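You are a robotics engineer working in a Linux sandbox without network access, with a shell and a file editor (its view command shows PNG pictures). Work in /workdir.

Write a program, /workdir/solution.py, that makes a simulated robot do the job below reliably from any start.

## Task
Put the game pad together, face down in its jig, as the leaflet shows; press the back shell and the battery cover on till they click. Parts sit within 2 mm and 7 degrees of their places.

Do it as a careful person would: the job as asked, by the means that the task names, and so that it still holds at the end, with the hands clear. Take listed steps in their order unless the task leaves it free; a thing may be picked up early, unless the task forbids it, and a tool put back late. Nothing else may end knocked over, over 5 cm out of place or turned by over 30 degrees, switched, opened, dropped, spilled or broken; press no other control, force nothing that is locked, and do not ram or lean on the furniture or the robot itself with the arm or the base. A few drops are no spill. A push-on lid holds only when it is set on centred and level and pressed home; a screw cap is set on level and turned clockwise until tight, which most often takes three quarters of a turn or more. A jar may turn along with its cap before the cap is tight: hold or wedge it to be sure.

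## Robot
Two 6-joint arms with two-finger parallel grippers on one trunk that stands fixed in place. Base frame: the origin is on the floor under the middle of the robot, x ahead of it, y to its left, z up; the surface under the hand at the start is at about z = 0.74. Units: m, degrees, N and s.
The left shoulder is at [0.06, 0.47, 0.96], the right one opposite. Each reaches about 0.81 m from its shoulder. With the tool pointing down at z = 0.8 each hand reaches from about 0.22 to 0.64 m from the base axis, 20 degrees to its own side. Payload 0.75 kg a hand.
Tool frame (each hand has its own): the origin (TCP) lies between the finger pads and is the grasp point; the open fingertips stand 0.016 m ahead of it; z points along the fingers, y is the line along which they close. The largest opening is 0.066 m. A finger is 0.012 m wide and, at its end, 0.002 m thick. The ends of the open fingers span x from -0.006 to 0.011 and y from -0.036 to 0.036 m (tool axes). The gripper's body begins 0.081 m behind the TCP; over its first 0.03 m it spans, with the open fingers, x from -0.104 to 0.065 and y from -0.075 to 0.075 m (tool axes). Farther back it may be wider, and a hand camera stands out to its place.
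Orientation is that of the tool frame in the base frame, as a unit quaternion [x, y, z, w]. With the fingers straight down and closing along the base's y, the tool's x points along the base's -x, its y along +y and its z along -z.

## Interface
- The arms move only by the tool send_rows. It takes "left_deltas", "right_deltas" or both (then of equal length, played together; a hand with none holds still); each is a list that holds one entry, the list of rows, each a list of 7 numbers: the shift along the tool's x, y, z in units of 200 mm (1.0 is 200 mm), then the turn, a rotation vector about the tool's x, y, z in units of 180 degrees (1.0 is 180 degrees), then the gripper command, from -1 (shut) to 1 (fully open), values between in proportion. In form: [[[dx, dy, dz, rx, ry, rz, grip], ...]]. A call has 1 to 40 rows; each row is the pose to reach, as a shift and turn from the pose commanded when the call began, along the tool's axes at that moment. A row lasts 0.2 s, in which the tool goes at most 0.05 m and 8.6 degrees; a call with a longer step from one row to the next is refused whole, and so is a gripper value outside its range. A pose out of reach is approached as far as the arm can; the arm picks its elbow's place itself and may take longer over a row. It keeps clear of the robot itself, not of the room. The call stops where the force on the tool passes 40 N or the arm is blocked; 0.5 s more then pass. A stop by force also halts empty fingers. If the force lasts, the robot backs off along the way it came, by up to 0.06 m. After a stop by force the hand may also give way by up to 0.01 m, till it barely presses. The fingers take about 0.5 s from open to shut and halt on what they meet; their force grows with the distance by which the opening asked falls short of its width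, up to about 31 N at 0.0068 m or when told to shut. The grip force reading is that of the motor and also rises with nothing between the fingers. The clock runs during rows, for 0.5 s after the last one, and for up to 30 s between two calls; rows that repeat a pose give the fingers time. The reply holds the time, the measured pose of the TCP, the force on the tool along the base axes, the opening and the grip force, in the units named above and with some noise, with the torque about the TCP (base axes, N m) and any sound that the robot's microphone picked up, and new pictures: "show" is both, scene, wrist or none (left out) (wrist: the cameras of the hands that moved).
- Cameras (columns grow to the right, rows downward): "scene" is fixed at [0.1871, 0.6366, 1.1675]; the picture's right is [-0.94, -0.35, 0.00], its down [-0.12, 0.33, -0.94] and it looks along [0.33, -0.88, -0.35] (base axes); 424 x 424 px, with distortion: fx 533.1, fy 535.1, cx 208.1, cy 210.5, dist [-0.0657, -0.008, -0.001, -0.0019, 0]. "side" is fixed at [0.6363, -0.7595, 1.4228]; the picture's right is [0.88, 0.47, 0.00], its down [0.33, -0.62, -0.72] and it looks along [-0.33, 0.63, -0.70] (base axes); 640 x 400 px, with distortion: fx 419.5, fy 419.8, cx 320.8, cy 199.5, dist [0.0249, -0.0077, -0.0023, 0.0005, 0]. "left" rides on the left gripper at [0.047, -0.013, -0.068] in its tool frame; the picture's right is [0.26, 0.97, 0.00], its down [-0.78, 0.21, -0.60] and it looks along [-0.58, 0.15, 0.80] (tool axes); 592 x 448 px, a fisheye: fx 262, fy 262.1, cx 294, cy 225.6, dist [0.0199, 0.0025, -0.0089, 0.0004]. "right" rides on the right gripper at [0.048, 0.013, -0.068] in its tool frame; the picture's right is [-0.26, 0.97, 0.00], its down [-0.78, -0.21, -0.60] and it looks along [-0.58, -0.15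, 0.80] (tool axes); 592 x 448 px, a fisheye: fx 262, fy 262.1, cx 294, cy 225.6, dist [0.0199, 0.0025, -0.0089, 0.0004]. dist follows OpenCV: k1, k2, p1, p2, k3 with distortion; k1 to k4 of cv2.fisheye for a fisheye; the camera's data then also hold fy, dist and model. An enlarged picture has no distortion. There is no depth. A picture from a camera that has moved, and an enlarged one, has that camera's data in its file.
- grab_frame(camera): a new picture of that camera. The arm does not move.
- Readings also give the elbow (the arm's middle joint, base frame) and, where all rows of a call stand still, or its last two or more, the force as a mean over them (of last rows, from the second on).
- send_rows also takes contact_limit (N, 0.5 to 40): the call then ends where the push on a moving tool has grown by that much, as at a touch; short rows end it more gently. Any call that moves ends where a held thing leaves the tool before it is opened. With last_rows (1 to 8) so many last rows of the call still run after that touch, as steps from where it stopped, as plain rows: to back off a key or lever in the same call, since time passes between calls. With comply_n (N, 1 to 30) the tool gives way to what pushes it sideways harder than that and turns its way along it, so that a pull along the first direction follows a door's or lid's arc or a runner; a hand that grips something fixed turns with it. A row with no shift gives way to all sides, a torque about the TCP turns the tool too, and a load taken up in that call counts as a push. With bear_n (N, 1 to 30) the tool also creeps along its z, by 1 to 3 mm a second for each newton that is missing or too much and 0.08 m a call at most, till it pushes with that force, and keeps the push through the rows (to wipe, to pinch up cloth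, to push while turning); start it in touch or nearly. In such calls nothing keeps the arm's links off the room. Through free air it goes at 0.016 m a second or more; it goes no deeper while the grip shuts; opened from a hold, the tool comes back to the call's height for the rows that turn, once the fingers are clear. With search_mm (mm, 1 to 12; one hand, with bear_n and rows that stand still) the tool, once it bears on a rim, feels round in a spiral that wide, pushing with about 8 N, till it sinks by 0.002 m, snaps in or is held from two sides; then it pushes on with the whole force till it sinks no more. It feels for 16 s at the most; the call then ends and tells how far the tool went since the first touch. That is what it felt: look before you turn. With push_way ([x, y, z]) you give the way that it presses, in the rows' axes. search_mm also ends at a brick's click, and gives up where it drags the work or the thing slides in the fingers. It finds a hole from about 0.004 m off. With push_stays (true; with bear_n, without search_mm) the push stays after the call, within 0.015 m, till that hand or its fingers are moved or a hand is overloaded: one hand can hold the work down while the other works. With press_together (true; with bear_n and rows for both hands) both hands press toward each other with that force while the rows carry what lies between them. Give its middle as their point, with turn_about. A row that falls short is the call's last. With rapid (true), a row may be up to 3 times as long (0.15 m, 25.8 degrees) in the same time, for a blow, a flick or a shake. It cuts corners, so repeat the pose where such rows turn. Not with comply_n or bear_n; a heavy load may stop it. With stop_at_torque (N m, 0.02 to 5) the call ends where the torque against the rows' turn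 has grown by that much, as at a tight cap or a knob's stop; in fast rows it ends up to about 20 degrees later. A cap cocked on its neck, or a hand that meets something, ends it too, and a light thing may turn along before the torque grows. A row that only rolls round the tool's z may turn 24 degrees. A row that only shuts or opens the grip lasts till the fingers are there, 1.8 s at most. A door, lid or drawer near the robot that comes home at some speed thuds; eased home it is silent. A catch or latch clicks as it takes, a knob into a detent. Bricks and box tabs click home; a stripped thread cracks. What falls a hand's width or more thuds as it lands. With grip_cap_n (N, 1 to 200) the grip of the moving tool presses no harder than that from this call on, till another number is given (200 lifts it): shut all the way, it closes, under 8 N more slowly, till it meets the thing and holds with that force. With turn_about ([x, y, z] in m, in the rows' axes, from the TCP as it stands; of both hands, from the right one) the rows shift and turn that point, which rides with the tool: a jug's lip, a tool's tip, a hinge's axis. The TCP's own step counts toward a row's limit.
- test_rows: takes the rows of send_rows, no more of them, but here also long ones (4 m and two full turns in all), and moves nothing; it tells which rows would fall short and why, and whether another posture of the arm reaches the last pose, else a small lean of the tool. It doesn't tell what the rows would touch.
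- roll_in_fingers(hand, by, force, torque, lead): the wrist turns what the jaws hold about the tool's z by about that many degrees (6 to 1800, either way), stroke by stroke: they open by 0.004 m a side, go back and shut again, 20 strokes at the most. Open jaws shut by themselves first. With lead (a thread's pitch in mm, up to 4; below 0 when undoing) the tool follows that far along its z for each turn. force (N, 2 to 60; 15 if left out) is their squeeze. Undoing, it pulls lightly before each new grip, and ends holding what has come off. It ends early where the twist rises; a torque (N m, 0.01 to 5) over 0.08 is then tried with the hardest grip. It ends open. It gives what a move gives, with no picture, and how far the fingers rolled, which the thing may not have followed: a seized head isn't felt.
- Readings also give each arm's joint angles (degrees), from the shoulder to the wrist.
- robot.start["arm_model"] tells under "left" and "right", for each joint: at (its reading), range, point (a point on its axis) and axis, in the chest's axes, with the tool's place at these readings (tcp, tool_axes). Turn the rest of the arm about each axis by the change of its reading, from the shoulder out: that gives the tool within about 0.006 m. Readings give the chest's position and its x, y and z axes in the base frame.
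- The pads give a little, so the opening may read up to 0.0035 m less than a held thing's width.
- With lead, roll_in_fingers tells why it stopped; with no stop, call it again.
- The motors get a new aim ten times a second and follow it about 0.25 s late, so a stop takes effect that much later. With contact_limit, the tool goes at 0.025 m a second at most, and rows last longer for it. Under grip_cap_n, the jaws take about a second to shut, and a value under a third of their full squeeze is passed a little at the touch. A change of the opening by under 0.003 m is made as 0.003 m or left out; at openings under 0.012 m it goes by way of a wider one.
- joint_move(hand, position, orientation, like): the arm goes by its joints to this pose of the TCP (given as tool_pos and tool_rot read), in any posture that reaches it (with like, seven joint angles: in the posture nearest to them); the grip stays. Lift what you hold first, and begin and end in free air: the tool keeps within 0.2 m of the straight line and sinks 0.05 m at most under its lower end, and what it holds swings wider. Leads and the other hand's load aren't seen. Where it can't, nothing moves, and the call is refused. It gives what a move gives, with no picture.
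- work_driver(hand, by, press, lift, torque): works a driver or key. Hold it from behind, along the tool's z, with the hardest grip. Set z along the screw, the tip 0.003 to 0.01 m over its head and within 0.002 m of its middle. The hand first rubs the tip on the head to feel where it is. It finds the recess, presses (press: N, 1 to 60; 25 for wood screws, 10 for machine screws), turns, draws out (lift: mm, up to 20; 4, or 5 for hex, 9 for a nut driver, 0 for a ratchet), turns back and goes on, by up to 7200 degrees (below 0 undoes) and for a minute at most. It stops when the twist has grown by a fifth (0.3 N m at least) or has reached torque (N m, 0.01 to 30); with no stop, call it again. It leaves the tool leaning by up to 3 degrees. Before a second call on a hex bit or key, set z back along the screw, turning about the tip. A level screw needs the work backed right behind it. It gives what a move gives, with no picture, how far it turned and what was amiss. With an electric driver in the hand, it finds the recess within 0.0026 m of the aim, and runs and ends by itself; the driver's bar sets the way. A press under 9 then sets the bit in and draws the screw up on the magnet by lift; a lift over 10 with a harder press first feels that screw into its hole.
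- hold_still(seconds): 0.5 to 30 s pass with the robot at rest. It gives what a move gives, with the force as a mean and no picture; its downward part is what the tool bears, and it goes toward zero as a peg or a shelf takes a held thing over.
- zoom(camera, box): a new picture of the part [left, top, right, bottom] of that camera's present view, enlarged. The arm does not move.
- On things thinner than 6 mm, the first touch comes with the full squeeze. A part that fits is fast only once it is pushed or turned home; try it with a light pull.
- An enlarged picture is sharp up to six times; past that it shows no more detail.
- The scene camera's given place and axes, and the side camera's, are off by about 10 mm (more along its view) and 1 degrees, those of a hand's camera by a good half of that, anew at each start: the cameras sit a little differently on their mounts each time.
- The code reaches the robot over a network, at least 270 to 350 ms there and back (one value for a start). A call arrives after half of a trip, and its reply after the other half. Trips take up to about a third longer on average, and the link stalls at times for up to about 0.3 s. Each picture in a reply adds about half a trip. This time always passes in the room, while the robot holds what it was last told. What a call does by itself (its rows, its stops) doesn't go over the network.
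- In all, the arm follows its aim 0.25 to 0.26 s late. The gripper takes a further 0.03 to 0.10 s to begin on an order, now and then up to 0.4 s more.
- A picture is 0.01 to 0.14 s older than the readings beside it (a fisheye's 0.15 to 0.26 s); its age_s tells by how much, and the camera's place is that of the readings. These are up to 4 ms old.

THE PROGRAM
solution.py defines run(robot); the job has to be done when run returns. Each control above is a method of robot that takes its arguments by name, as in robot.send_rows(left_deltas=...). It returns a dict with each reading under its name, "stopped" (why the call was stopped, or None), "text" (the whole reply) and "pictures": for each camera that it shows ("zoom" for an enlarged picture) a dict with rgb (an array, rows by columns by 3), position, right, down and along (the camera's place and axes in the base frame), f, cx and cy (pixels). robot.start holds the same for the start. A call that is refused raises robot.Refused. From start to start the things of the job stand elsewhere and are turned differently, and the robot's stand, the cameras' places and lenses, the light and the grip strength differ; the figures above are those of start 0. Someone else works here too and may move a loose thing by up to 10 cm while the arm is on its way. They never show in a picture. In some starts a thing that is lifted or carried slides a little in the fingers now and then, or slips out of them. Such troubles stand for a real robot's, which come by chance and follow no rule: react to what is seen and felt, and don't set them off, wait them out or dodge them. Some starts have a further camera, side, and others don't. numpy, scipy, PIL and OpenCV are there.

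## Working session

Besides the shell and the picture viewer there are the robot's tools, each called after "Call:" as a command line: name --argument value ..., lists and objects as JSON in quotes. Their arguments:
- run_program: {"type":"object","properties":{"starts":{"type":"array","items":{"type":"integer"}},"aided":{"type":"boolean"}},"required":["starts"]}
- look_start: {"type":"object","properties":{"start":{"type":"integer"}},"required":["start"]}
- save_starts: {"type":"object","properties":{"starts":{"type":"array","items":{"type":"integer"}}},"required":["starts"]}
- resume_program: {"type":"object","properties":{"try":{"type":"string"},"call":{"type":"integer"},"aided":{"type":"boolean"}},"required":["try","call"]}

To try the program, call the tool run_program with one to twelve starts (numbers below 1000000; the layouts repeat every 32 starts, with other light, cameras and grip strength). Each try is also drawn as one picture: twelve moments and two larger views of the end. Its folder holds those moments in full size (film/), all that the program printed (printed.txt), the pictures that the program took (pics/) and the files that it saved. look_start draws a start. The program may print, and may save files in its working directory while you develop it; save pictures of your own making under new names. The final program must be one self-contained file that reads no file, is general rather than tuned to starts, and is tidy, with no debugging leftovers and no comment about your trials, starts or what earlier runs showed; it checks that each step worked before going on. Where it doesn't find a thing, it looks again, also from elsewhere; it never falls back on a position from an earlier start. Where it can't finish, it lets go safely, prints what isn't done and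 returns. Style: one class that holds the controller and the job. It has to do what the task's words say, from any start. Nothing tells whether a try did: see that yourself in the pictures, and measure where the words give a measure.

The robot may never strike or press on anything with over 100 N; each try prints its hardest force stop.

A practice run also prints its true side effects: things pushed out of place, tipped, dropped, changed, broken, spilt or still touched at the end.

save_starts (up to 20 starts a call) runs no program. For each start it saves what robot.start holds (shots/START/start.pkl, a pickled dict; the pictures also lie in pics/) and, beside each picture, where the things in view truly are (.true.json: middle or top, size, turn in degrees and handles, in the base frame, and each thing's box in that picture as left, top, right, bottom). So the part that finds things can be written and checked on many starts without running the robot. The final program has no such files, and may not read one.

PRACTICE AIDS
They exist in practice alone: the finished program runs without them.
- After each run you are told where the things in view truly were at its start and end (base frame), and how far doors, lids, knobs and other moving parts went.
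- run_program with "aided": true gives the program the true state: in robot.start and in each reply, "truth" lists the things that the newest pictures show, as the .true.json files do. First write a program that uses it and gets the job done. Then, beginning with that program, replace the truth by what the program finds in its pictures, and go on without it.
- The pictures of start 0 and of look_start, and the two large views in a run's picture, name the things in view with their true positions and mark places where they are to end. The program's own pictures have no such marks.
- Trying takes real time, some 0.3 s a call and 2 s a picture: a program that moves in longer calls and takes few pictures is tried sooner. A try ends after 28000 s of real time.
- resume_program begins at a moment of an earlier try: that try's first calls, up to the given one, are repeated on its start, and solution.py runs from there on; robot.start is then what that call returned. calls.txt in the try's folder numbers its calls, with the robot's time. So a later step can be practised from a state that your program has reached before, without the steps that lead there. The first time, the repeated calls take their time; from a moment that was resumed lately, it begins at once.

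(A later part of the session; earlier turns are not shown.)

```bash
cd /workdir && sed -n 420,830p core.py
```

```text
            if reply['stopped'] or norm(astray[:3]) > 60 or norm(astray[3:]) > 0.25:
                self.take_aim(arm)
                break
        return reply

    def line(self, arm, start, end, pace):
        """Hand poses along a straight line, at most pace apart and closer toward its ends."""
        swing = sum(self.bearings(arm, end)) - sum(self.bearings(arm, start))
        tilt = difference(start, pose(axes=rotation((0, 0, -swing))) @ end)[3:]
        shift = end[:3, 3] - start[:3, 3]
        count = int(1.5 * max(norm(shift) / pace, abs(swing) / 0.12, norm(tilt) / 0.09)) + 1
        return np.array([pose(start[:3, 3] + shift * share,
                              rotation((0, 0, swing * share)) @ start[:3, :3] @ rotation(tilt * share))
                         for share in (1 - np.cos(np.linspace(0, np.pi, count + 1)[1:])) / 2])

    def route(self, arm, waypoints, pace):
        """Joint angles along straight lines through the hand poses."""
        path = [arm.q]
        for start, end in zip([self.hand_pose(arm), *waypoints], waypoints):
            for hand in self.line(arm, start, end, pace):
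                q = self.joints_for(arm, hand, path[-1])
                path += list(np.linspace(path[-1], q, int(np.abs(q - path[-1]).max() / 0.2) + 2)[1:])
        return path

    def follow(self, arm, path, touching):
        """Take the joints along a path.

        The aim leads each joint by its friction. At the end it goes to the middle of the dead
        band, where the joint does not creep. Free moves also refine the dead band's model.
        """
        aims, lead = [], np.zeros(6)
        for before, q in zip(path, path[1:]):
            sag, band = self.dead_band(arm, q)
            lead = np.clip(lead + 15 * (q - before), -band, band)
            if not aims:
                aims.append(before - sag + 0.8 * lead)
            aims.append(q - sag + lead)
        aims += [aims[-1], path[-1] - sag]
        reply = self.send(arm, [self.forward(arm, q)[0] for q in aims])
        if not touching and not reply['stopped']:
            miss = np.clip(arm.q - path[-1], -0.006, 0.006)
            arm.bias += 0.15 * miss
            arm.slack = np.clip(arm.slack - 0.05 * miss * lead / band, -0.001, 0.003)
        return reply

    def move(self, arm, *waypoints, pace=35, touching=False):
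        return self.follow(arm, self.route(arm, waypoints, pace), touching)

    def creep(self, arm, goal, point, joints, touching=False, stir=0, drift=(0, 0)):
        """Make a small move with only some joints, while friction holds the others.

        The point that rides with the hand goes where the goal pose has it; the wrist alone cannot
        set its height. With stir, the wrist then feels round in a spiral, out to that radius and
        back, and makes up for the drift that the soft arm shows when it presses on something.
        """
        hand = self.hand_pose(arm)
        now = apply(hand @ inv(goal), point)
        tool, jacobian = self.forward(arm, arm.q + arm.errors[:6])
        jacobian[:3] += np.cross(jacobian[3:].T, now - tool[:3, 3]).T

        def turns(change, moving):
            weights = np.array([1, 1, SHOULDER in moving, 12, 12, 60])
            return np.eye(6)[:, moving] @ np.linalg.pinv((jacobian[:, moving].T * weights).T) @ (change * weights)

        end = arm.q + turns(np.r_[point - now, hand[:3, :3] @ difference(hand, goal)[3:]], joints)
        path = list(np.linspace(arm.q, end, int(norm(point - now) / 1.5) + 2))
        if stir:
            turn = np.arange(32) / 8
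            spiral = stir * np.interp(turn, (0, 1.5, 4), (0.3, 1, 0.1)) * np.exp(2j * np.pi * turn) - complex(*drift)
            path += [end + turns(np.r_[spot.real, spot.imag, np.zeros(4)], WRIST) for spot in spiral]
        return self.follow(arm, path, touching)

    def raised(self, arm, hand, height):
        """The hand pose lifted to that height above the table, and drawn in as far as the arm's length requires."""
        lifted = flat(z=max(0, self.table + height - hand[2, 3])) @ hand
        excess = max(0, self.reach(arm, lifted) - max(self.reach(arm, hand), MAX_REACH))
        inward = (arm.shoulder - hand[:3, 3])[:2]
        return flat(*excess * inward / norm(inward)) @ lifted

    def travel(self, arm, goal, height=CROSSING):
        """Go to a pose, crossing the table with the fingertips at least that far above it.

        Where the wrist cannot swing straight round, it takes an easy posture on the way.
        """
        here = self.hand_pose(arm)
        if norm((goal - here)[:2, 3]) < 15 and norm(difference(here, goal)[3:]) < 0.2:
            height = max(here[2, 3], goal[2, 3]) - self.table
        start, end = (self.raised(arm, hand, height) for hand in (here, goal))
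        try:
            self.move(arm, start, end, goal)
        except Unreachable:
            middle = self.easiest_hand((start + end)[:3, 3] / 2 + (0, 0, 50), 0, [arm])[1]
            self.move(arm, start, middle, end, goal)

    def set_grip(self, arm, opening, **options):
        arm.grip = float(np.clip(opening, 0, FULL_OPENING))
        self.send(arm, [arm.aim], **options)

    def park(self, arm):
        self.travel(arm, downward((310, arm.side * 330, self.table + 190), 0, 0), 130)

    # ------------------------------------------------------------------------ pictures

    def photograph(self, arm, points=None):
        """A picture from the hand camera: the whole view, or enlarged round the given points."""
        if points is None:
            picture = self.robot.grab_frame(camera=arm.name)['pictures'][arm.name]
        else:
            wide = self.robot.start['pictures'][arm.name]
            height, width = wide['rgb'].shape[:2]
            pixels = self.project(Record(lens=wide), apply(inv(self.camera_pose(arm, arm.q)), points))
            low, high = np.clip([pixels.min(0), pixels.max(0)], (60, 0), (width - 60, height))
            half = np.clip((high - low).max() / 2, 50, height / 2 - 20)
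            centre = np.clip((low + high) / 2, half, np.subtract((width, height), half))
            box = [int(value) for value in np.r_[centre - half, centre + half]]
            picture = self.robot.zoom(camera=arm.name, box=box)['pictures']['zoom']
        return Record(arm=arm, q=arm.q, opening=arm.opening, lens=picture, rgb=picture['rgb'].astype(np.float32))

    @staticmethod
    def project(view, points):
        """The pixels of points that are given in the camera's frame."""
        lens = view.lens
        if lens.get('model') == 'fisheye':
            radius = np.maximum(norm(points[..., :2], axis=-1), 1e-9)
            angle = np.arctan2(radius, points[..., 2])
            scale = angle * np.polyval([*lens['dist'][::-1], 1], angle ** 2) / radius
        else:
            scale = 1 / np.maximum(points[..., 2], 1e-3)
        return points[..., :2] * scale[..., None] * lens['f'] + (lens['cx'], lens['cy'])

    @staticmethod
    def sample(image, pixels, border=cv2.BORDER_REPLICATE):
        return cv2.remap(image, pixels.astype(np.float32), None, cv2.INTER_LINEAR, borderMode=border)

    @staticmethod
    def tints(rgb, blur=1.0):
        """The logarithms of red over green, of blue over green and of the brightness."""
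        levels = np.log(cv2.GaussianBlur(rgb, (0, 0), blur) + 4)
        return np.dstack([levels[..., 0] - levels[..., 1], levels[..., 2] - levels[..., 1], levels.mean(2)])

    @staticmethod
    def commonest_tint(tints):
        """The tint that prevails among the bright pixels, which is the table's."""
        bright = tints[tints[:, 2] > np.percentile(tints[:, 2], 90) - 0.6]
        tint = np.median(bright, axis=0)
        for _ in range(5):
            tint = np.median(bright[norm(bright[:, :2] - tint[:2], axis=1) < 0.06], axis=0)
        return tint

    @staticmethod
    def colour_map(tints, colour):
        """How well each pixel matches a colour, from 0 to 1. The tints are relative to the table's."""
        red, blue, light = np.moveaxis(tints, 2, 0)
        warm = red - blue
        return {
            'table': lambda: ramp(np.hypot(red, blue), 0.05, 0.03) * ramp(light, -0.7, -0.5),
            'teal': lambda: ramp(red, -0.07, -0.16) * ramp(blue - 0.25 * red, -0.05, 0),
            'green': lambda: ramp(red, -0.04, -0.14) * ramp(blue - 0.25 * red, -0.02, -0.07),
            'orange': lambda: ramp(red, 0.16, 0.26) * ramp(red + 0.7 * blue, 0.04, 0.1),
            'yellow': lambda: ramp(blue, -0.18, -0.3) * ramp(red + 0.6 * blue, 0, -0.05),
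            'cream': lambda: ramp(warm + 0.4 * light.clip(0), 0.11, 0.17) * ramp(warm, 0.45, 0.35) * ramp(red, 0, 0.04),
            'white': lambda: ramp(red, 0.015, 0.035) * ramp(warm, 0.25, 0.15) * ramp(light, -0.5, -0.3),
            'dark': lambda: (ramp(light - 12 * red.clip(0, 0.05), -0.7, -0.85) * ramp(red, -0.14, -0.05)
                             * ramp(warm, 0.35, 0.2)),
        }[colour]().astype(np.float32)

    # ------------------------------------------------------------------------ fitting shapes to pictures

    @staticmethod
    def fingers(opening, length=60, margin=0.0):
        """The ends of both fingers, as bodies in the hand's frame."""
        corners = []
        for back in (-margin, length):
            near, far = 5.03 + 0.194 * back + margin, -5.03 - 0.342 * back - margin
            inner = opening / 2 - 0.08 + 0.095 * back - margin
            outer = opening / 2 + 1.42 + 0.459 * back + margin
            corners += [(x, y, -back) for x in (near, far) for y in (inner, outer)]
        return [solid(np.multiply(corners, (1, side, 1))) for side in (1, -1)]

    @staticmethod
    def hidden(body, eye, points, behind=False):
        """Which points the body hides from the eye; with behind, also those that it stands behind."""
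        normals, offsets = body.planes[:, :3], body.planes[:, 3] + 0.05
        slopes = (points - eye) @ normals.T
        crossings = -(normals @ eye + offsets) / np.where(np.abs(slopes) < 1e-9, 1e-9, slopes)
        enter = np.where(slopes < 0, crossings, 0).max(1)
        leave = np.where(slopes >= 0, crossings, np.inf).min(1)
        return enter < (leave if behind else np.minimum(leave, 1))

    def visible_edges(self, view, shape, placed, obstacles):
        """Points on the shape's edges that the camera sees at that pose in its frame.

        Returns the points, their pixels, the edges' normals in the picture (pointing away from
        the part's colour) and their types: 0 for an outline, 1 for a mark, 2 for a crease.
        """
        loops = []
        for body in shape.solids:
            rays = apply(placed, body.points)
            image = np.float32(rays[:, :2] / rays[:, 2:].clip(1))
            loops.append((body.points[cv2.convexHull(image, clockwise=True, returnPoints=False)[:, 0]], 0))
        loops += [(loop[::-1], 1) for loop in shape.marks] + [(loop, 2) for loop in shape.creases]
        points, ahead, types = [], [], []
        for loop, kind in loops:
            loop = np.vstack([loop, loop[:1]])
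            along = np.r_[0, np.cumsum(norm(np.diff(loop, axis=0), axis=1))]
            places = np.linspace(0.03, along[-1], int(np.clip(along[-1] / 0.8, 12, 200)), endpoint=False)
            for target, offset in ((points, 0), (ahead, 0.02)):
                target.append(np.transpose([np.interp(places + offset, along, column) for column in loop.T]))
            types.append(np.full(len(places), kind))
        points, ahead, types = np.vstack(points), np.vstack(ahead), np.concatenate(types)
        in_camera = apply(placed, points)
        pixels = self.project(view, in_camera)
        tangents = self.project(view, apply(placed, ahead)) - pixels
        normals = tangents[:, ::-1] * (-1, 1) / norm(tangents, axis=1)[:, None].clip(1e-9)
        seen = ((pixels > 4) & (pixels < np.subtract(view.rgb.shape[1::-1], 4))).all(1)
        for bodies, frame, behind in [(shape.solids, placed, False), *obstacles]:
            for body in bodies:
                if not body.hollow and seen.any():
                    seen[seen] = ~self.hidden(body, inv(frame)[:3, 3], apply(inv(frame), in_camera[seen]), behind)
        return points[seen], pixels[seen], normals[seen], types[seen]

    def edge_offsets(self, image, pixels, normals, radius):
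        """How far along its normal each edge truly lies, in pixels, and how distinct it is."""
        offsets = np.linspace(-1.3, 1.3, 41) * radius[:, None]
        profiles = np.mean([self.sample(image, (pixels + side * normals[:, ::-1] * (1, -1))[:, None]
                                        + offsets[..., None] * normals[:, None]) for side in (-1.5, 0, 1.5)], axis=0)
        if image.ndim == 2:
            response = ndimage.correlate1d(profiles, np.r_[np.ones(5), 0, -np.ones(5)] / 5, axis=1).clip(0)
        else:
            slopes = norm(np.gradient(profiles, axis=1), axis=2) / (offsets[:, 1:2] - offsets[:, :1])
            response = np.sqrt(slopes / 10)
        peaks = (response[:, 1:-1] >= response[:, 2:]) & (response[:, 1:-1] > response[:, :-2])
        nearness = np.exp(-(offsets / radius[:, None]) ** 2 * (0.5 if image.ndim == 2 else 1.0))
        scores = (response * nearness)[:, 1:-1] * peaks
        rows, best = np.arange(len(pixels)), scores.argmax(1) + 1
        before, top, after = (response[rows, best + i] for i in (-1, 0, 1))
        fraction = np.clip(0.5 * (before - after) / np.minimum(before - 2 * top + after, -1e-6), -1, 1)
        return offsets[rows, best] + fraction * 0.065 * radius, ramp(top, 0.2, 0.6) * (scores.max(1) > 0)

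    def refine(self, view, shape, start, guess, covariance, stages, obstacles):
        """Pull a shape's pose onto the picture's edges, in stages of (image, search radius).

        Returns the pose, the share of edge points that match and how many more match than miss.
        """
        placed, prior = start, inv(covariance)
        for image, radius in stages:
            points, pixels, normals, types = self.visible_edges(view, shape, placed, obstacles)
            if len(points) < 15:
                return Record(pose=guess, match=0.0, support=-np.inf)
            reach = np.maximum(radius * view.lens['f'] / apply(placed, points)[:, 2], 2.5)
            offsets, strength = self.edge_offsets(image, pixels, normals, reach)
            if image.ndim == 2:
                strength *= types <= (radius <= 4)
            strength *= min(1, (8 if radius > 1 else 50) / len(points))
            jacobian = np.transpose([((self.project(view, apply(placed @ step(change), points)) - pixels)
                                      * normals).sum(1) for change in np.eye(6) * 1e-4]) * 1e4
            noise, change, pull = np.maximum(reach / 5, 0.7), np.zeros(6), prior @ difference(guess, placed)
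            for softness in (4, 2, 1, 1, 1):
                misses = (offsets - jacobian @ change) / noise
                weights = strength / (1 + (misses / softness) ** 2) / noise ** 2
                change = np.linalg.solve((jacobian.T * weights) @ jacobian + prior, jacobian.T @ (weights * offsets) - pull)
            placed = placed @ step(change)
        matched = (strength > 0.3 * strength.max()) & (np.abs(misses) < 1.5)
        change = difference(guess, placed)
        return Record(pose=placed, match=matched.mean(), support=(2 * matched - 1).sum() - change @ prior @ change / 2)

    def fit(self, view, shape, colour, guess, covariance, obstacles=(), turns=(0,)):
        """Fit a shape to a picture, from a guess of its pose in the camera's frame.

        One search first follows the border of the part's colour, another only sharp edges. The
        better one is tried again at each of the turns (degrees) that the part may have. Besides
        what refine gives, the result tells how much of the part's top has the right colour.
        """
        tints = self.tints(view.rgb, 1.5)
        tints -= np.r_[view.arm.white[:2], np.percentile(tints[..., 2], 80)].astype(np.float32)
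        colours = self.colour_map(tints, colour)
        edges = cv2.GaussianBlur(np.sqrt(view.rgb / view.rgb.mean() * 30000), (0, 0), 0.8)
        doubt = np.sqrt(np.diag(covariance))
        widest = min(3 * doubt[:3].max() + doubt[3:].max() * shape.size[0], 0.7 * shape.size[0])
        fine = [(edges, radius) for radius in (1.2, 0.8, 0.5, 0.35, 0.3)]
        searches = [[(colours, radius) for radius in (30, 15, 15, 8, 8, 4, 4, 2) if radius <= widest],
                    [(edges, radius) for radius in (4, 4, 2.5, 2) if radius <= widest]]
        best = max((self.refine(view, shape, guess, guess, covariance, stages, obstacles)
                    for stages in [searches[0] + fine, searches[1] + fine, fine[1:]]), key=lambda result: result.support)
        others = [self.refine(view, shape, best.pose @ flat(yaw=turn), guess @ flat(yaw=turn), covariance, fine, obstacles)
                  for turn in turns[1:]]
        best = max([best, *others], key=lambda result: result.support)
        _, pixels, normals, types = self.visible_edges(view, shape, best.pose, obstacles)
        inside = (pixels - normals * 1.5 * view.lens['f'] / best.pose[2, 3])[types == 0]
        best.tone = 1.0
        if len(inside):
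            rim, middle = self.sample(colours, np.array([inside, (inside + inside.mean(0)) / 2])).mean(1)
            best.tone = min(rim, middle + 0.15)
        return best

    def finger_obstacles(self, view):
        return [(self.fingers(view.opening, margin=0.8), view.arm.tips, True)]

    @staticmethod
    def corners(shape, margin):
        length, width, height = shape.size
        return np.vstack([outline(length + 2 * margin, width + 2 * margin, width / 4 + margin, z, corner_points=3)
                          for z in (-margin / 2, height + margin / 2)])

    # ------------------------------------------------------------------------ finding things on the table

    def top_view(self, view, height):
        """The tints of a wide picture, laid flat on a level at that height above the table."""
        cells = np.moveaxis(np.indices(MAP_SIZE), 0, 2) + MAP_CORNER
        points = apply(inv(self.camera_pose(view.arm, view.q)), np.dstack([cells, np.full(MAP_SIZE, self.table + height)]))
        tints = self.tints(self.sample(view.rgb, self.project(view, points), cv2.BORDER_CONSTANT))
        tints -= view.arm.white.astype(np.float32)
        bare = (np.hypot(tints[..., 0], tints[..., 1]) < 0.04) & (tints[..., 2] > -0.8)
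        coarse = np.float32([np.where(bare, tints[..., 2], 0)[::4, ::4], bare[::4, ::4]])
        total, count = ndimage.gaussian_filter(coarse, (0, 6, 6))
        tints[..., 2] -= cv2.resize(total / (count + 1e-3), MAP_SIZE[::-1])
        return tints

    def detect(self, view, kinds):
        """Patches in a wide picture that have the colour and size of these kinds of part.

        A plausible one also has the expected details and lies on the bare table or on the rest.
        """
        tints = self.top_view(view, 8)
        eye = self.camera_pose(view.arm, view.q)[:3, 3]
        table = self.colour_map(tints, 'table')
        ground, on_table = (np.zeros(MAP_SIZE), True) if self.mat is None else (self.ground_map(None), self.mat.any(1)[:, None])
        found = []
        for kind in kinds:
            shape, colour = SHAPES[KINDS[kind][0]], KINDS[kind][1]
            mask = (self.colour_map(tints, colour) > 0.5) & on_table
            if kind == 'cover' and self.fitted:
                rays = apply(self.shell.pose, block(150, 62, 15, 10, 35).points) - eye
                mask &= ~self.footprint(eye + rays * (self.table + 8 - eye[2]) / rays[:, 2:])
            mask = ndimage.binary_opening(mask, iterations=6 if kind == 'direction key' else 2)
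            for contour in cv2.findContours(mask.astype(np.uint8), cv2.RETR_EXTERNAL, cv2.CHAIN_APPROX_NONE)[0]:
                (column, row), sides, angle = cv2.minAreaRect(contour)
                centre = np.add((row, column), MAP_CORNER)
                slant = norm(centre - eye[:2]) / (eye[2] - self.table)
                base = min(self.map_value(ground, centre), 40)
                size = (np.sort(sides)[::-1] + 1) * (1 - max(base - 8, 0) / (eye[2] - self.table))
                excess = (size - shape.size[:2]) / (5 + 0.09 * np.array(shape.size[:2]))
                excess /= np.where(excess > 0, 1 + slant, 1)
                fill = cv2.contourArea(contour) / max(sides[0] * sides[1], 1)
                if abs(excess[0]) > 1.3 or not -2.5 < excess[1] < 1.5 or fill < 0.45 or slant > 2:
                    continue
                patch = cv2.drawContours(np.zeros(MAP_SIZE, np.uint8), [contour], 0, 1, -1)
                distance = cv2.distanceTransform(1 - patch, cv2.DIST_L2, 3)
                surround, beyond = (table[(distance > near) & (distance < near + 6)].mean() for near in (4, 28))
                pierced = (norm(np.argwhere(patch > mask) - (row, column), axis=1) > 25).sum() > 25
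                light = tints[cv2.erode(patch, np.ones((9, 9))) > 0, 2]
                plausible = np.abs(excess).max() < 1 and fill > 0.6 and {
                    'rubber': len(light) and np.median(light) - light.min() > 0.5, 'board': True,
                    'front shell': pierced and beyond > 0.45 and surround < 0.65,
                    'back shell': surround > 0.45 and not pierced}.get(kind, surround > 0.45)
                if kind in ('rubber', 'board') and surround < 0.75:
                    base = max(base, REST_HEIGHT)
                seen_at = base + (17 if kind == 'front shell' else 0.55 * shape.size[2])
                centre += (eye[:2] - centre) * (seen_at - 8) / (eye[2] - self.table - 8)
                yaw = 90 - angle if sides[0] > sides[1] else -angle
                found.append(Record(kind=kind, shape=shape, colour=colour, pose=flat(*centre, self.table + base, yaw),
                                    plausible=plausible, doubt=slant + norm(excess) + 3 * (not plausible)))
        return found

    def front_shells(self, views):
        found = [part for view in views for part in self.detect(view, ['front shell']) if part.plausible]
        return sorted(found, key=lambda part: part.doubt)

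    @staticmethod
    def same(part, other):
        """Whether two records stand for one thing."""
        return (other.colour == part.colour and (part.kind, other.kind) != ('cover', 'back shell')
                and norm((other.pose - part.pose)[:2, 3]) < 4 + other.shape.size[1] / 2)

    @staticmethod
    def overlap(part, other):
        """Whether two records claim the same room."""
        return norm((other.pose - part.pose)[:2, 3]) < (part.shape.size[1] + other.shape.size[1]) / 2

    def unknown_parts(self, views, kinds):
        """What may be parts of these kinds in the wide pictures and is not yet known, the likeliest first."""
        found = []
        for part in sorted((part for view in views for part in self.detect(view, kinds)), key=lambda part: part.doubt):
            known = any(self.same(part, other) for other in self.fitted + self.parts + found)
            if not known and (self.mat is None or self.map_value(self.mat, part.pose[:3, 3])):
                found.append(part)
        return found

    def overviews(self, arm, shift):
        """Wide pictures of the arm's side of the table, from places that are shifted forward and outward."""
        views = []
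        for x, y, heading, tilt in [(350, 70, 25, 0), (440, 130, 10, 10), (440, 300, 0, 5), (350, 300, -5, 0)]:
            place = (x + shift[0], arm.side * (y + shift[1]), self.table + 170)
            with suppress(Unreachable):
                self.travel(arm, downward(place, -arm.side * heading, tilt), 130)
            views.append(self.photograph(arm))
        if arm.white is None:
            arm.white = self.commonest_tint(self.tints(views[0].rgb)[60:260, 200:400].reshape(-1, 3))
        return views

    def map_clutter(self, views):
        """Map the work area. What is not bare table stands low within it, and tall beyond the table's borders."""
        bare = np.max([self.colour_map(self.top_view(view, 0), 'table') for view in views], axis=0) > 0.5
        bare = ndimage.binary_opening(bare, iterations=3) | self.footprint(apply(self.shell.pose, outline(220, 105, 5, 0)))
        whole = bare.copy()
        for part in self.parts:
            raised = part.pose[2, 3] > self.table + 4
            patch = self.footprint(apply(part.pose, self.corners(part.shape, 35 if raised else 14)))
            whole |= patch & (part.shape.size[0] > 40)
            bare |= patch & (not raised)
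        labels = ndimage.label(whole)[0]
```

```bash
cd /workdir && sed -n 830,1210p core.py
```

```text
        labels = ndimage.label(whole)[0]
        whole = ndimage.binary_fill_holes(labels == np.bincount(labels[whole]).argmax())
        distances = norm(np.moveaxis(np.indices(MAP_SIZE), 0, 2) + MAP_CORNER - self.shell.pose[:2, 3], axis=2)
        low = ndimage.binary_opening(whole & ~bare, iterations=4)
        near_edge = np.flatnonzero(whole.sum(1) > 300)[0]
        whole[:near_edge + 20] = whole[near_edge + 20]
        self.mat = ndimage.binary_erosion(whole, iterations=10) & (distances < WORK_RADIUS)
        self.mat[:near_edge] = False
        labels = ndimage.label(self.mat)[0]
        self.mat = labels == np.bincount(labels[self.mat]).argmax()
        whole[:near_edge + 20] = True
        self.clutter = np.clip(2.5 * ndimage.distance_transform_edt(~whole), (REST_HEIGHT - 2) * low, 130)

    def survey(self, views):
        """Note the loose parts and the clutter round the jig. Returns whether all the parts were seen."""
        self.parts, self.mat = [], None
        off_jig = self.height_map(None, 3) == 0
        self.parts = [part for part in self.unknown_parts(views, list(KINDS)[1:])
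                      if part.plausible and self.map_value(off_jig, part.pose[:3, 3])]
        self.map_clutter(views)
        self.parts = [part for part in self.parts if self.map_value(self.mat, part.pose[:3, 3])]
        return not Counter(task.kind for task in STEPS) - Counter(part.kind for part in self.parts)

    # ------------------------------------------------------------------------ calibration

    def measure_fingers(self, arm):
        """Find the fingertips in the camera's frame, which also tells where the camera truly sits."""
        self.set_grip(arm, 30)
        shape = Record(size=(30, 30, 1), solids=self.fingers(arm.opening, length=45), marks=[], creases=[])
        ends = np.array([(x, y, z) for x in (-9, 9) for y in (-27, 27) for z in (6, -14)])
        results = []
        for x, y in [(400, 170), (340, 90), (420, 60), (330, 230)]:
            self.travel(arm, downward((x, arm.side * y, self.table + 110), -arm.side * 50, 0), 110)
            view = self.photograph(arm, apply(self.hand_pose(arm), ends))
            results += [self.fit(view, shape, 'dark', flat(z=depth) @ arm.tips, spread(9, 9, 9, 0.8, 0.8)) for depth in (0, 12, -12)]
            best = max(results, key=lambda result: result.support)
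            if best.match > 0.95:
                break
        if best.match < FAIR_MATCH:
            raise RuntimeError(f'the {arm.name} camera does not get a clear view of its fingers')
        arm.mount, arm.tips = arm.mount @ arm.tips @ inv(best.pose), best.pose
        self.set_grip(arm, FULL_OPENING)

    def viewpoints(self, arm):
        """Hand poses, varied in heading and tilt, from which the camera sees the front shell."""
        centre = apply(self.shell.pose, np.array([0, 0, 17]))
        azimuth = np.degrees(self.bearings(arm, self.shell.pose)[0])
        camera = inv(arm.tips)
        ray = camera[:3, :3] @ (0, -0.28, 0.96)
        poses = []
        for turn, tilts, nearest in [(0, (25, 35, 45), 170), (45, (10, 25, 40), 190), (25, (35, 45), 280),
                                     (-25, (40, 45), 200), (-45, (10, 25, 40), 190), (0, (0, 10, 20, 30), 200)]:
            options = [downward(centre, azimuth + turn, tilt) @ pose(-camera[:3, 3] - distance * ray)
                       for tilt in tilts for distance in range(nearest, nearest + 150, 25)]
            poses += [hand for hand in options if self.strain(arm, hand) < 8 and hand[0, 3] > 240][:1]
        return poses

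    def solve_calibration(self):
        """Fit the errors of both arms, and the front shell's place, to all sightings of that shell."""
        doubts = np.tile(np.r_[np.radians([1, 1.2, 1.2, 2.5, 2, 3]), 1.5, 1.5, 1.5, np.radians([0.4] * 3)], 2)
        noise = np.repeat([0.5, np.radians(0.15)], 3)

        def residuals(values):
            errors, shell = dict(zip(('left', 'right'), values[:24].reshape(2, 12))), flat(*values[24:])
            misses = [difference(shell, self.camera_pose(arm, q, errors[arm.name]) @ seen) / noise
                      for arm, q, seen in self.sightings]
            return np.r_[np.ravel(misses), values[:24] / doubts, (values[26] - TABLE_HEIGHT) / 3]

        shell = self.shell.pose
        start = np.r_[self.arms[0].errors, self.arms[1].errors, shell[:3, 3], np.degrees(np.arctan2(shell[1, 0], shell[0, 0]))]
        values = least_squares(residuals, start, x_scale=np.r_[doubts, 5, 5, 5, 1], loss='soft_l1', f_scale=2).x
        self.arms[0].errors, self.arms[1].errors = values[:24].reshape(2, 12)
        self.shell.pose, self.table = flat(*values[24:]), values[26]

    def calibrate(self, arm):
        """Learn the arm's errors by looking at the front shell from several sides."""
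        count, shell = 0, self.shell
        near, far = spread(5, 5, 5, 1.5, 2), spread(20, 20, 25, 4, 5)
        for hand in self.viewpoints(arm) * 2:
            with suppress(Unreachable):
                self.travel(arm, hand, 90)
            guess = shell.pose if count else (self.front_shells([self.photograph(arm)]) + [shell])[0].pose
            view = self.photograph(arm, apply(guess, self.corners(shell.shape, 15)))
            camera = self.camera_pose(arm, view.q)
            results = (self.fit(view, shell.shape, 'teal', inv(camera) @ guess @ flat(z=rise, yaw=turn), doubt,
                                self.finger_obstacles(view), (0, 180))
                       for doubt, rise, turn in [(near, 0, 0), (far, 0, 0), (far, 0, 180), (far, -15, 0), (far, 15, 180)])
            result = next((result for result in results if result.match > 0.8), None)
            if result:
                if not self.sightings:
                    shell.pose = camera @ result.pose
                self.sightings.append((arm, view.q, result.pose))
                self.solve_calibration()
                count += 1
                if count == 6:
                    break
        if count < 3:
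            raise RuntimeError(f'the {arm.name} camera does not get a clear view of the front shell')

    def prepare(self):
        """Look over the table, calibrate both arms and find the parts."""
        views = []
        for arm in self.arms:
            self.take_aim(arm)
            self.park(arm)
        for shift in VIEW_SHIFTS:
            for arm in self.arms:
                self.clear_way(arm)
                views += self.overviews(arm, shift)
                if shift is VIEW_SHIFTS[0]:
                    self.measure_fingers(arm)
            shells = self.front_shells(views)
            if shells:
                break
        else:
            raise RuntimeError('the front shell is not to be seen')
        self.shell = shells[0]
        for arm in self.arms:
            self.clear_way(arm)
            self.calibrate(arm)
        if not self.survey(views):
            for arm in self.arms:
                self.clear_way(arm)
                views += self.overviews(arm, VIEW_SHIFTS[1])
            self.survey(views)

    # ------------------------------------------------------------------------ planning

    @staticmethod
    def map_cells(points):
        return np.clip(np.rint(points[..., :2] - MAP_CORNER).astype(int), 0, np.subtract(MAP_SIZE, 1))

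    def map_value(self, layer, points):
        cells = self.map_cells(points)
        return layer[cells[..., 0], cells[..., 1]]

    def footprint(self, points):
        """The map's cells under the convex body round some points."""
        hull = cv2.convexHull(self.map_cells(points)[:, ::-1].astype(np.int32))
        return cv2.fillConvexPoly(np.zeros(MAP_SIZE, np.uint8), hull, 1) > 0

    def height_map(self, without, margin):
        """How high the jig and the parts but one stand above the table, widened by the margin."""
        heights = np.zeros(MAP_SIZE, np.float32)
        bodies = [apply(self.shell.pose, points) for points in JIG]
        others = [apply(part.pose, body.points) for part in self.fitted + self.parts if part is not without
                  for body in part.shape.solids]
        for index, points in enumerate(bodies + others):
            layer = self.footprint(points)
            top = points[:, 2].max() - self.table
            heights[layer] = top if index < len(bodies) else np.maximum(heights[layer], top)
        return cv2.dilate(heights, disc(margin))

    def ground_map(self, without):
        """How high a part would lie that has fallen there."""
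        return np.maximum(self.height_map(without, 0), self.clutter)

    def needed_lift(self, heights, hands, closed, opened, load=()):
        """How much higher the hand and the points of its load would have to be to touch nothing, between two openings."""
        back, across = np.reshape(np.meshgrid([0, 3, 7, 12, 20, 35, 60], np.linspace(0, 1, 5)), (2, -1))
        x = 5 + 0.194 * back - across * (10 + 0.536 * back)
        fingers = [(x, side * (opened / 2 + 1.5 + 0.46 * back), -back) for side in (1, -1)]
        fingers += [(x[back == 0], np.full(5, side * closed / 2), np.zeros(5)) for side in (1, -1)]
        body = [(x, y, z) for x in (-104, -50, 0, 65) for y in (-75, -35, 0, 35, 75) for z in (-97, -160, -240)]
        body += [(60, y, -80) for y in (-25, 0, 25)] + list(load)
        points = np.einsum('...ij,nj->...ni', hands[..., :3, :3], np.vstack([np.hstack(fingers).T, body])) + hands[..., None, :3, 3]
        return (self.map_value(heights, points) + self.table - points[..., 2]).max(-1)

    @staticmethod
    def grips(part, stretched):
        """The ways to hold a part: the hand's pose in the part's frame, and what speaks against each.

        A stretched arm may take it nearer its end and with the fingers leaning farther. It may also
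        come to it askew, as the part swings square between the closing fingers.
        """
        force, levels, sides = GRIPS[KINDS[part.kind][0]]
        angular = stretched and part.shape.size[0] > 31
        grips = []
        for level, (heading, width, shift), skew in product(levels, sides, (0, -10, 10, -20, 20) if angular else (0,)):
            shift -= angular * min((sum(part.shape.size[:2]) - width) / 4, 22 if shift else 14) * (1 - abs(skew) / 40)
            span = round(width / np.cos(np.radians(skew)) + 12 * abs(np.tan(np.radians(skew))))
            for tilt in range(0, 55 if stretched else 45, 5) if span < FULL_OPENING - 6 else ():
                ahead = -5 + 0.12 * tilt + 5 * np.cos(np.radians(tilt))
                hand = downward((ahead, 0, level + 5 * np.sin(np.radians(tilt))), 0, tilt)
                approach, hand = (flat(yaw=heading) @ flat(shift, yaw=turn) @ hand for turn in (skew, 0))
                cost = (((tilt - 10) / 15) ** 2 + (shift / 20) ** 2 + (skew / 4) ** 2
                        + 3 * (level != levels[0]) + 8 * (width < 12))
                grips.append(Record(approach=approach, span=span, hand=hand, width=width, level=level, force=force, cost=cost))
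        return grips

    def crowding(self, part, hands, widths, gap, limit):
        """What speaks against hand poses for want of room; infinite if they need a lift over the limit."""
        widths = np.broadcast_to(widths, hands.shape[:-2])
        costs = np.zeros(widths.shape)
        maps = [self.height_map(part, margin) for margin in (1, 3, 6)] + [self.clutter]
        for width in np.unique(widths):
            chosen = widths == width
            tight, near, wide, tall = (self.needed_lift(heights, hands[chosen], width, min(width + gap, FULL_OPENING)).clip(0)
                                       for heights in maps)
            costs[chosen] = np.where(tight > limit, np.inf, 0.5 * tight + 0.4 * near + 0.15 * wide + 0.3 * (tall - 2).clip(0))
        return costs

    def spare_places(self, part):
        """Poses on the bare table where the part can be laid down to be gripped anew."""
        free = ndimage.distance_transform_edt(self.mat & (self.height_map(part, 0) + self.clutter < 1))
        turns = [0] if part.shape is SHAPES['button'] else ALL_ROUND
        places = [flat(x, y, self.table, yaw) for x in range(270, 500, 20) for y in range(-280, 300, 20)
                  if self.map_value(free, np.array([x, y])) > part.shape.size[1] * 0.7 + 20 for yaw in turns]
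        places = np.array(places).reshape(-1, 4, 4)
        rims = np.einsum('pij,nj->pni', places[:, :3, :3], outline(*part.shape.size[:2], 1, 0)) + places[:, None, :3, 3]
        return places[self.map_value(free, rims).min(1) > 12]

    def seats(self, task):
        return np.array([task.seat @ flat(yaw=turn) for turn in task.turns])

    def plan(self, part, task):
        """The best arm and grip for the part, and a spare place to take it to if it cannot go straight to its seat."""
        if lean(part.pose) > TOPPLED:
            return self.plan_righting(part)
        return self.plan_upright(part, task, stretched=False) or self.plan_upright(part, task, stretched=True)

    def plan_upright(self, part, task, stretched):
        """A plan for a part that lies the right way up. A stretched arm only fetches it nearer."""
        grips = self.grips(part, stretched)
        approaches, spans, hands, widths, levels, costs = (np.array([getattr(grip, name) for grip in grips])
                                                           for name in ('approach', 'span', 'hand', 'width', 'level', 'cost'))
        raised = part.pose[2, 3] > self.table + 4
        picks = flat(z=0 if raised else self.table - part.pose[2, 3]) @ part.pose @ approaches
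        puts = self.base_of(task).pose @ self.seats(task)[:, None] @ hands
        pick_costs = costs + self.crowding(part, picks, spans, PICK_GAP, 1.5) + 30 * (raised & (levels == 0))
        put_costs = self.crowding(part, puts, widths, RELEASE_GAP, task.entry - 2.5)
        picking = np.array([pick_costs + self.strain(arm, picks, LEEWAY * stretched) for arm in self.arms])
        putting = np.array([(put_costs + self.strain(arm, puts)).min(0) for arm in self.arms])
        direct = np.where(stretched, np.inf, picking + putting)
        arm, grip = np.unravel_index(direct.argmin(), direct.shape)
        best = Record(cost=direct.min(), arm=self.arms[arm], grip=grips[grip], spare=None)
        if best.cost > RELAY_COST:
            places = self.spare_places(part)
            resting = np.array([self.strain(arm, places[:, None] @ hands) for arm in self.arms])
            first = resting + picking[:, None]
            second = resting + np.where(levels < 0, np.inf, costs + putting)[:, None]
            totals = first.min((0, 2), initial=np.inf) + second.min((0, 2), initial=np.inf) + RELAY_COST
            if totals.min(initial=np.inf) < best.cost:
                place = totals.argmin()
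                arm, grip = np.unravel_index(first[:, place].argmin(), picking.shape)
                best = Record(cost=totals.min(), arm=self.arms[arm], grip=grips[grip], spare=places[place])
        return best if np.isfinite(best.cost) else None

    def toppled_grips(self, part):
        """The ways to hold a part that is not upright: hand poses, widths and what speaks against each."""
        shape, heights = part.shape, self.height_map(part, 1)
        round_part = shape.size[0] == shape.size[1]
        axis = np.cross(part.pose[:3, 2], (0, 0, 1)) if round_part else part.pose[:3, 0]
        centre, grips = apply(part.pose, np.array([0, 0, 0.65 * shape.size[2]])), []
        for turn in range(0, 360, 30):
            heading = np.degrees(np.arctan2(axis[1], axis[0])) + turn
            hands = np.array([downward(centre, heading, tilt) @ flat(z=2) for tilt in RIGHTING_TILTS])
            width = round(np.ptp(surface(shape, part.pose) @ hands[0, :3, 1]))
            lifts = (self.needed_lift(heights, hands, width, width + PICK_GAP) + 1).clip(0)
            askew = turn % 90 > 0 and not (round_part and lean(part.pose) > 160)
            grips += [(flat(z=lift) @ hand, width, lift + 70 * askew)
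                      for hand, lift in zip(hands, lifts) if lift < 7 and 0.7 * shape.size[0] < width < FULL_OPENING - PICK_GAP]
        return grips

    def plan_righting(self, part):
        """A plan to turn a toppled part upright and to lay it down so.

        The wrist swings farthest sideways. Where it cannot right the part at once, it lays it on
        its side with its top pointing that way.
        """
        grips = self.toppled_grips(part)
        if not grips:
            return None
        picks, widths, costs = map(np.array, zip(*grips))
        pick_costs = costs + self.crowding(part, picks, widths, PICK_GAP, 1.5)
        spots = np.unique(self.spare_places(part)[:, :3, 3], axis=0)[::4] + (0, 0, max(7, part.shape.size[1] / 2))
        puts = np.array([downward((0, 0, 0), heading, tilt) for heading in range(-150, 180, 30) for tilt in RIGHTING_TILTS])
        puts = np.concatenate([pose(spot) @ puts for spot in spots])
        put_costs = self.crowding(part, puts, widths.max(), RELEASE_GAP, 0) + norm((puts - part.pose)[:, :2, 3], axis=1) / 200
        tops = np.einsum('pij,kj->pki', puts[:, :3, :3], (inv(picks) @ part.pose)[:, :3, 2])
        leans, facing = np.degrees(np.arccos(tops[..., 2].clip(-1, 1))), np.arctan2(tops[..., 1], tops[..., 0])
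        settled = np.select([leans < 15, leans < 115], [0, 80], 180)
        plans = []
        for arm in self.arms:
            cramped = ramp(norm(puts[:, :2, 3] - arm.shoulder[:2], axis=1), 450, 600) + ramp(puts[:, 0, 3] - TRUNK_FRONT, 90, 60)
            awkward = 15 * (np.cos(facing - self.bearings(arm, puts)[0][:, None]) ** 2 + cramped[:, None])
            totals = ((settled + np.abs(leans - settled)) / 2 + awkward * (settled > 0)
                      + pick_costs + self.strain(arm, picks) + (put_costs + self.strain(arm, puts))[:, None])
            put, pick = np.unravel_index(totals.argmin(), totals.shape)
            hand, width, force = inv(part.pose) @ picks[pick], widths[pick], GRIPS[KINDS[part.kind][0]][0]
            grip = Record(approach=hand, span=width, hand=hand, width=width, level=None, force=force)
            place = puts[put] @ inv(hand)
            place[2, 3] += self.table - surface(part.shape, place)[:, 2].min()
            plans.append(Record(cost=totals.min(), arm=arm, grip=grip, spare=place))
        best = min(plans, key=lambda plan: plan.cost)
        return best if np.isfinite(best.cost) else None

    def best_seat(self, arm, part, task):
        """The turn of the seat that suits the part as it sits in the hand, or None if none does."""
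        seats = self.seats(task)
        hands = self.base_of(task).pose @ seats @ inv(arm.held)
        costs = self.crowding(part, hands, arm.width, RELEASE_GAP, task.entry - 2) + self.strain(arm, hands, LEEWAY - 2)
        return seats[costs.argmin()] if np.isfinite(costs.min()) else None

    def base_of(self, task):
        return next(part for part in [self.shell, *self.fitted] if part.kind == task.base)

    # ------------------------------------------------------------------------ close looks

    def cross_turn(self, view, placed, obstacles, doubt):
        """By how many degrees to turn the key so that the cross under its disc lies on sharp edges."""
        image = cv2.GaussianBlur(np.sqrt(view.rgb / view.rgb.mean() * 30000), (0, 0), 1.2).mean(2)
        turns, scores = np.arange(-45, 45), []
        for turn in turns:
            points, pixels, normals, _ = self.visible_edges(view, SHAPES['key'], placed @ flat(yaw=turn), obstacles)
            low = points[:, 2] < 7.5
            scores.append(0)
            if low.any():
                levels = self.sample(image, pixels[low, None] + np.c_[-4:5:2] * normals[low, None])
                sharpness = np.abs(levels @ (0, -1, 0, 1, 0)) - np.abs(levels @ (-1, 1, 0, -1, 1))
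                scores[-1] = (np.sqrt(sharpness.clip(0, 9)) - 1).sum()
        return turns[np.argmax(scores - np.minimum(np.radians(turns) ** 2 / doubt / 2, 8))]

    def shows_dots(self, view, placed):
        """Whether a rubber has its black dots up."""
        spots = np.array([np.c_[DIAMOND, np.full(4, 3.25)], outline(20, 20, 0, 2.5, corner_points=1)])
        dots, between = self.sample(self.tints(view.rgb)[..., 2], self.project(view, apply(placed, spots)))
        return between.max() - np.median(dots) > 0.6

    def surroundings(self, part, camera):
        """The bodies that may hide a part, with their poses in the camera's frame."""
        others = [other for other in [self.shell, *self.fitted, *self.parts]
                  if other is not part and norm(other.pose[:3, 3] - part.pose[:3, 3]) < 150]
        obstacles = [(other.shape.solids, inv(camera) @ other.pose, False) for other in others]
        if part is not self.shell:
            obstacles.append(([FLOOR], inv(camera) @ self.shell.pose, False))
        return obstacles

    def close_up(self, arm, part, margin):
        return self.photograph(arm, apply(part.pose, self.corners(part.shape, margin)))

    def sight(self, view, part, guess, doubt, turns=(0,)):
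        """Fit a part to a picture. The guess and the result's pose are in the base frame."""
        camera = self.camera_pose(view.arm, view.q)
        obstacles = self.finger_obstacles(view) + self.surroundings(part, camera)
        result = self.fit(view, part.shape, part.colour, inv(camera) @ guess, doubt, obstacles, turns)
        if part.kind == 'direction key' and doubt[5, 5] > np.radians(2.5) ** 2 and result.tone > 0.3:
            turned = result.pose @ flat(yaw=self.cross_turn(view, result.pose, obstacles, doubt[5, 5]))
            result = self.fit(view, part.shape, part.colour, turned, spread(0.5, 0.5, 0.5, 0.3, 0.5), obstacles)
        coloured = result.tone > (0.85 if part.colour == 'teal' else 0.4)
        likely = coloured and (part.kind != 'rubber' or self.shows_dots(view, result.pose))
        result.good, result.fair = (likely and result.match > least for least in (GOOD_MATCH, FAIR_MATCH))
        result.pose = camera @ result.pose
        return result

    def sight_base(self, view, task):
        """The pose of what a step's part goes onto, as this picture has it."""
        base = self.base_of(task)
        result = self.sight(view, base, base.pose, spread(0.7, 0.7, 0.7, 0.2, 0.25))
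        return result.pose if result.match > 0.6 else base.pose

    def sight_held(self, arm, part, margin=5):
        """Look how the part sits in the hand. Returns the picture, or None if the part is not seen there."""
        part.pose = self.hand_pose(arm) @ arm.held
        if not max(arm.width - 9, 6) < arm.opening < arm.width + 3:
            return None
        view = self.close_up(arm, part, margin)
        hand, best = self.hand_pose(arm), None
        for shift, pivot in [(0, 0), (3, 0), (0, 15), (0, -15), (6, 0), (0, 30), (0, -30)]:
            held = step((0, 0, shift, 0, np.radians(pivot), 0)) @ arm.held
            result = self.sight(view, part, hand @ held, carry_spread(spread(1.5, 0.5, 1.5, 2, 2, pitch=4), held))
            if best is None or result.match > best.match + 0.08 and result.support > best.support + 8:
                best = result
            if best.match > 0.88:
                break
        if best.match > FAIR_MATCH:
            part.pose, arm.held = best.pose, inv(hand) @ best.pose
            return view

    # ------------------------------------------------------------------------ finding a part
```

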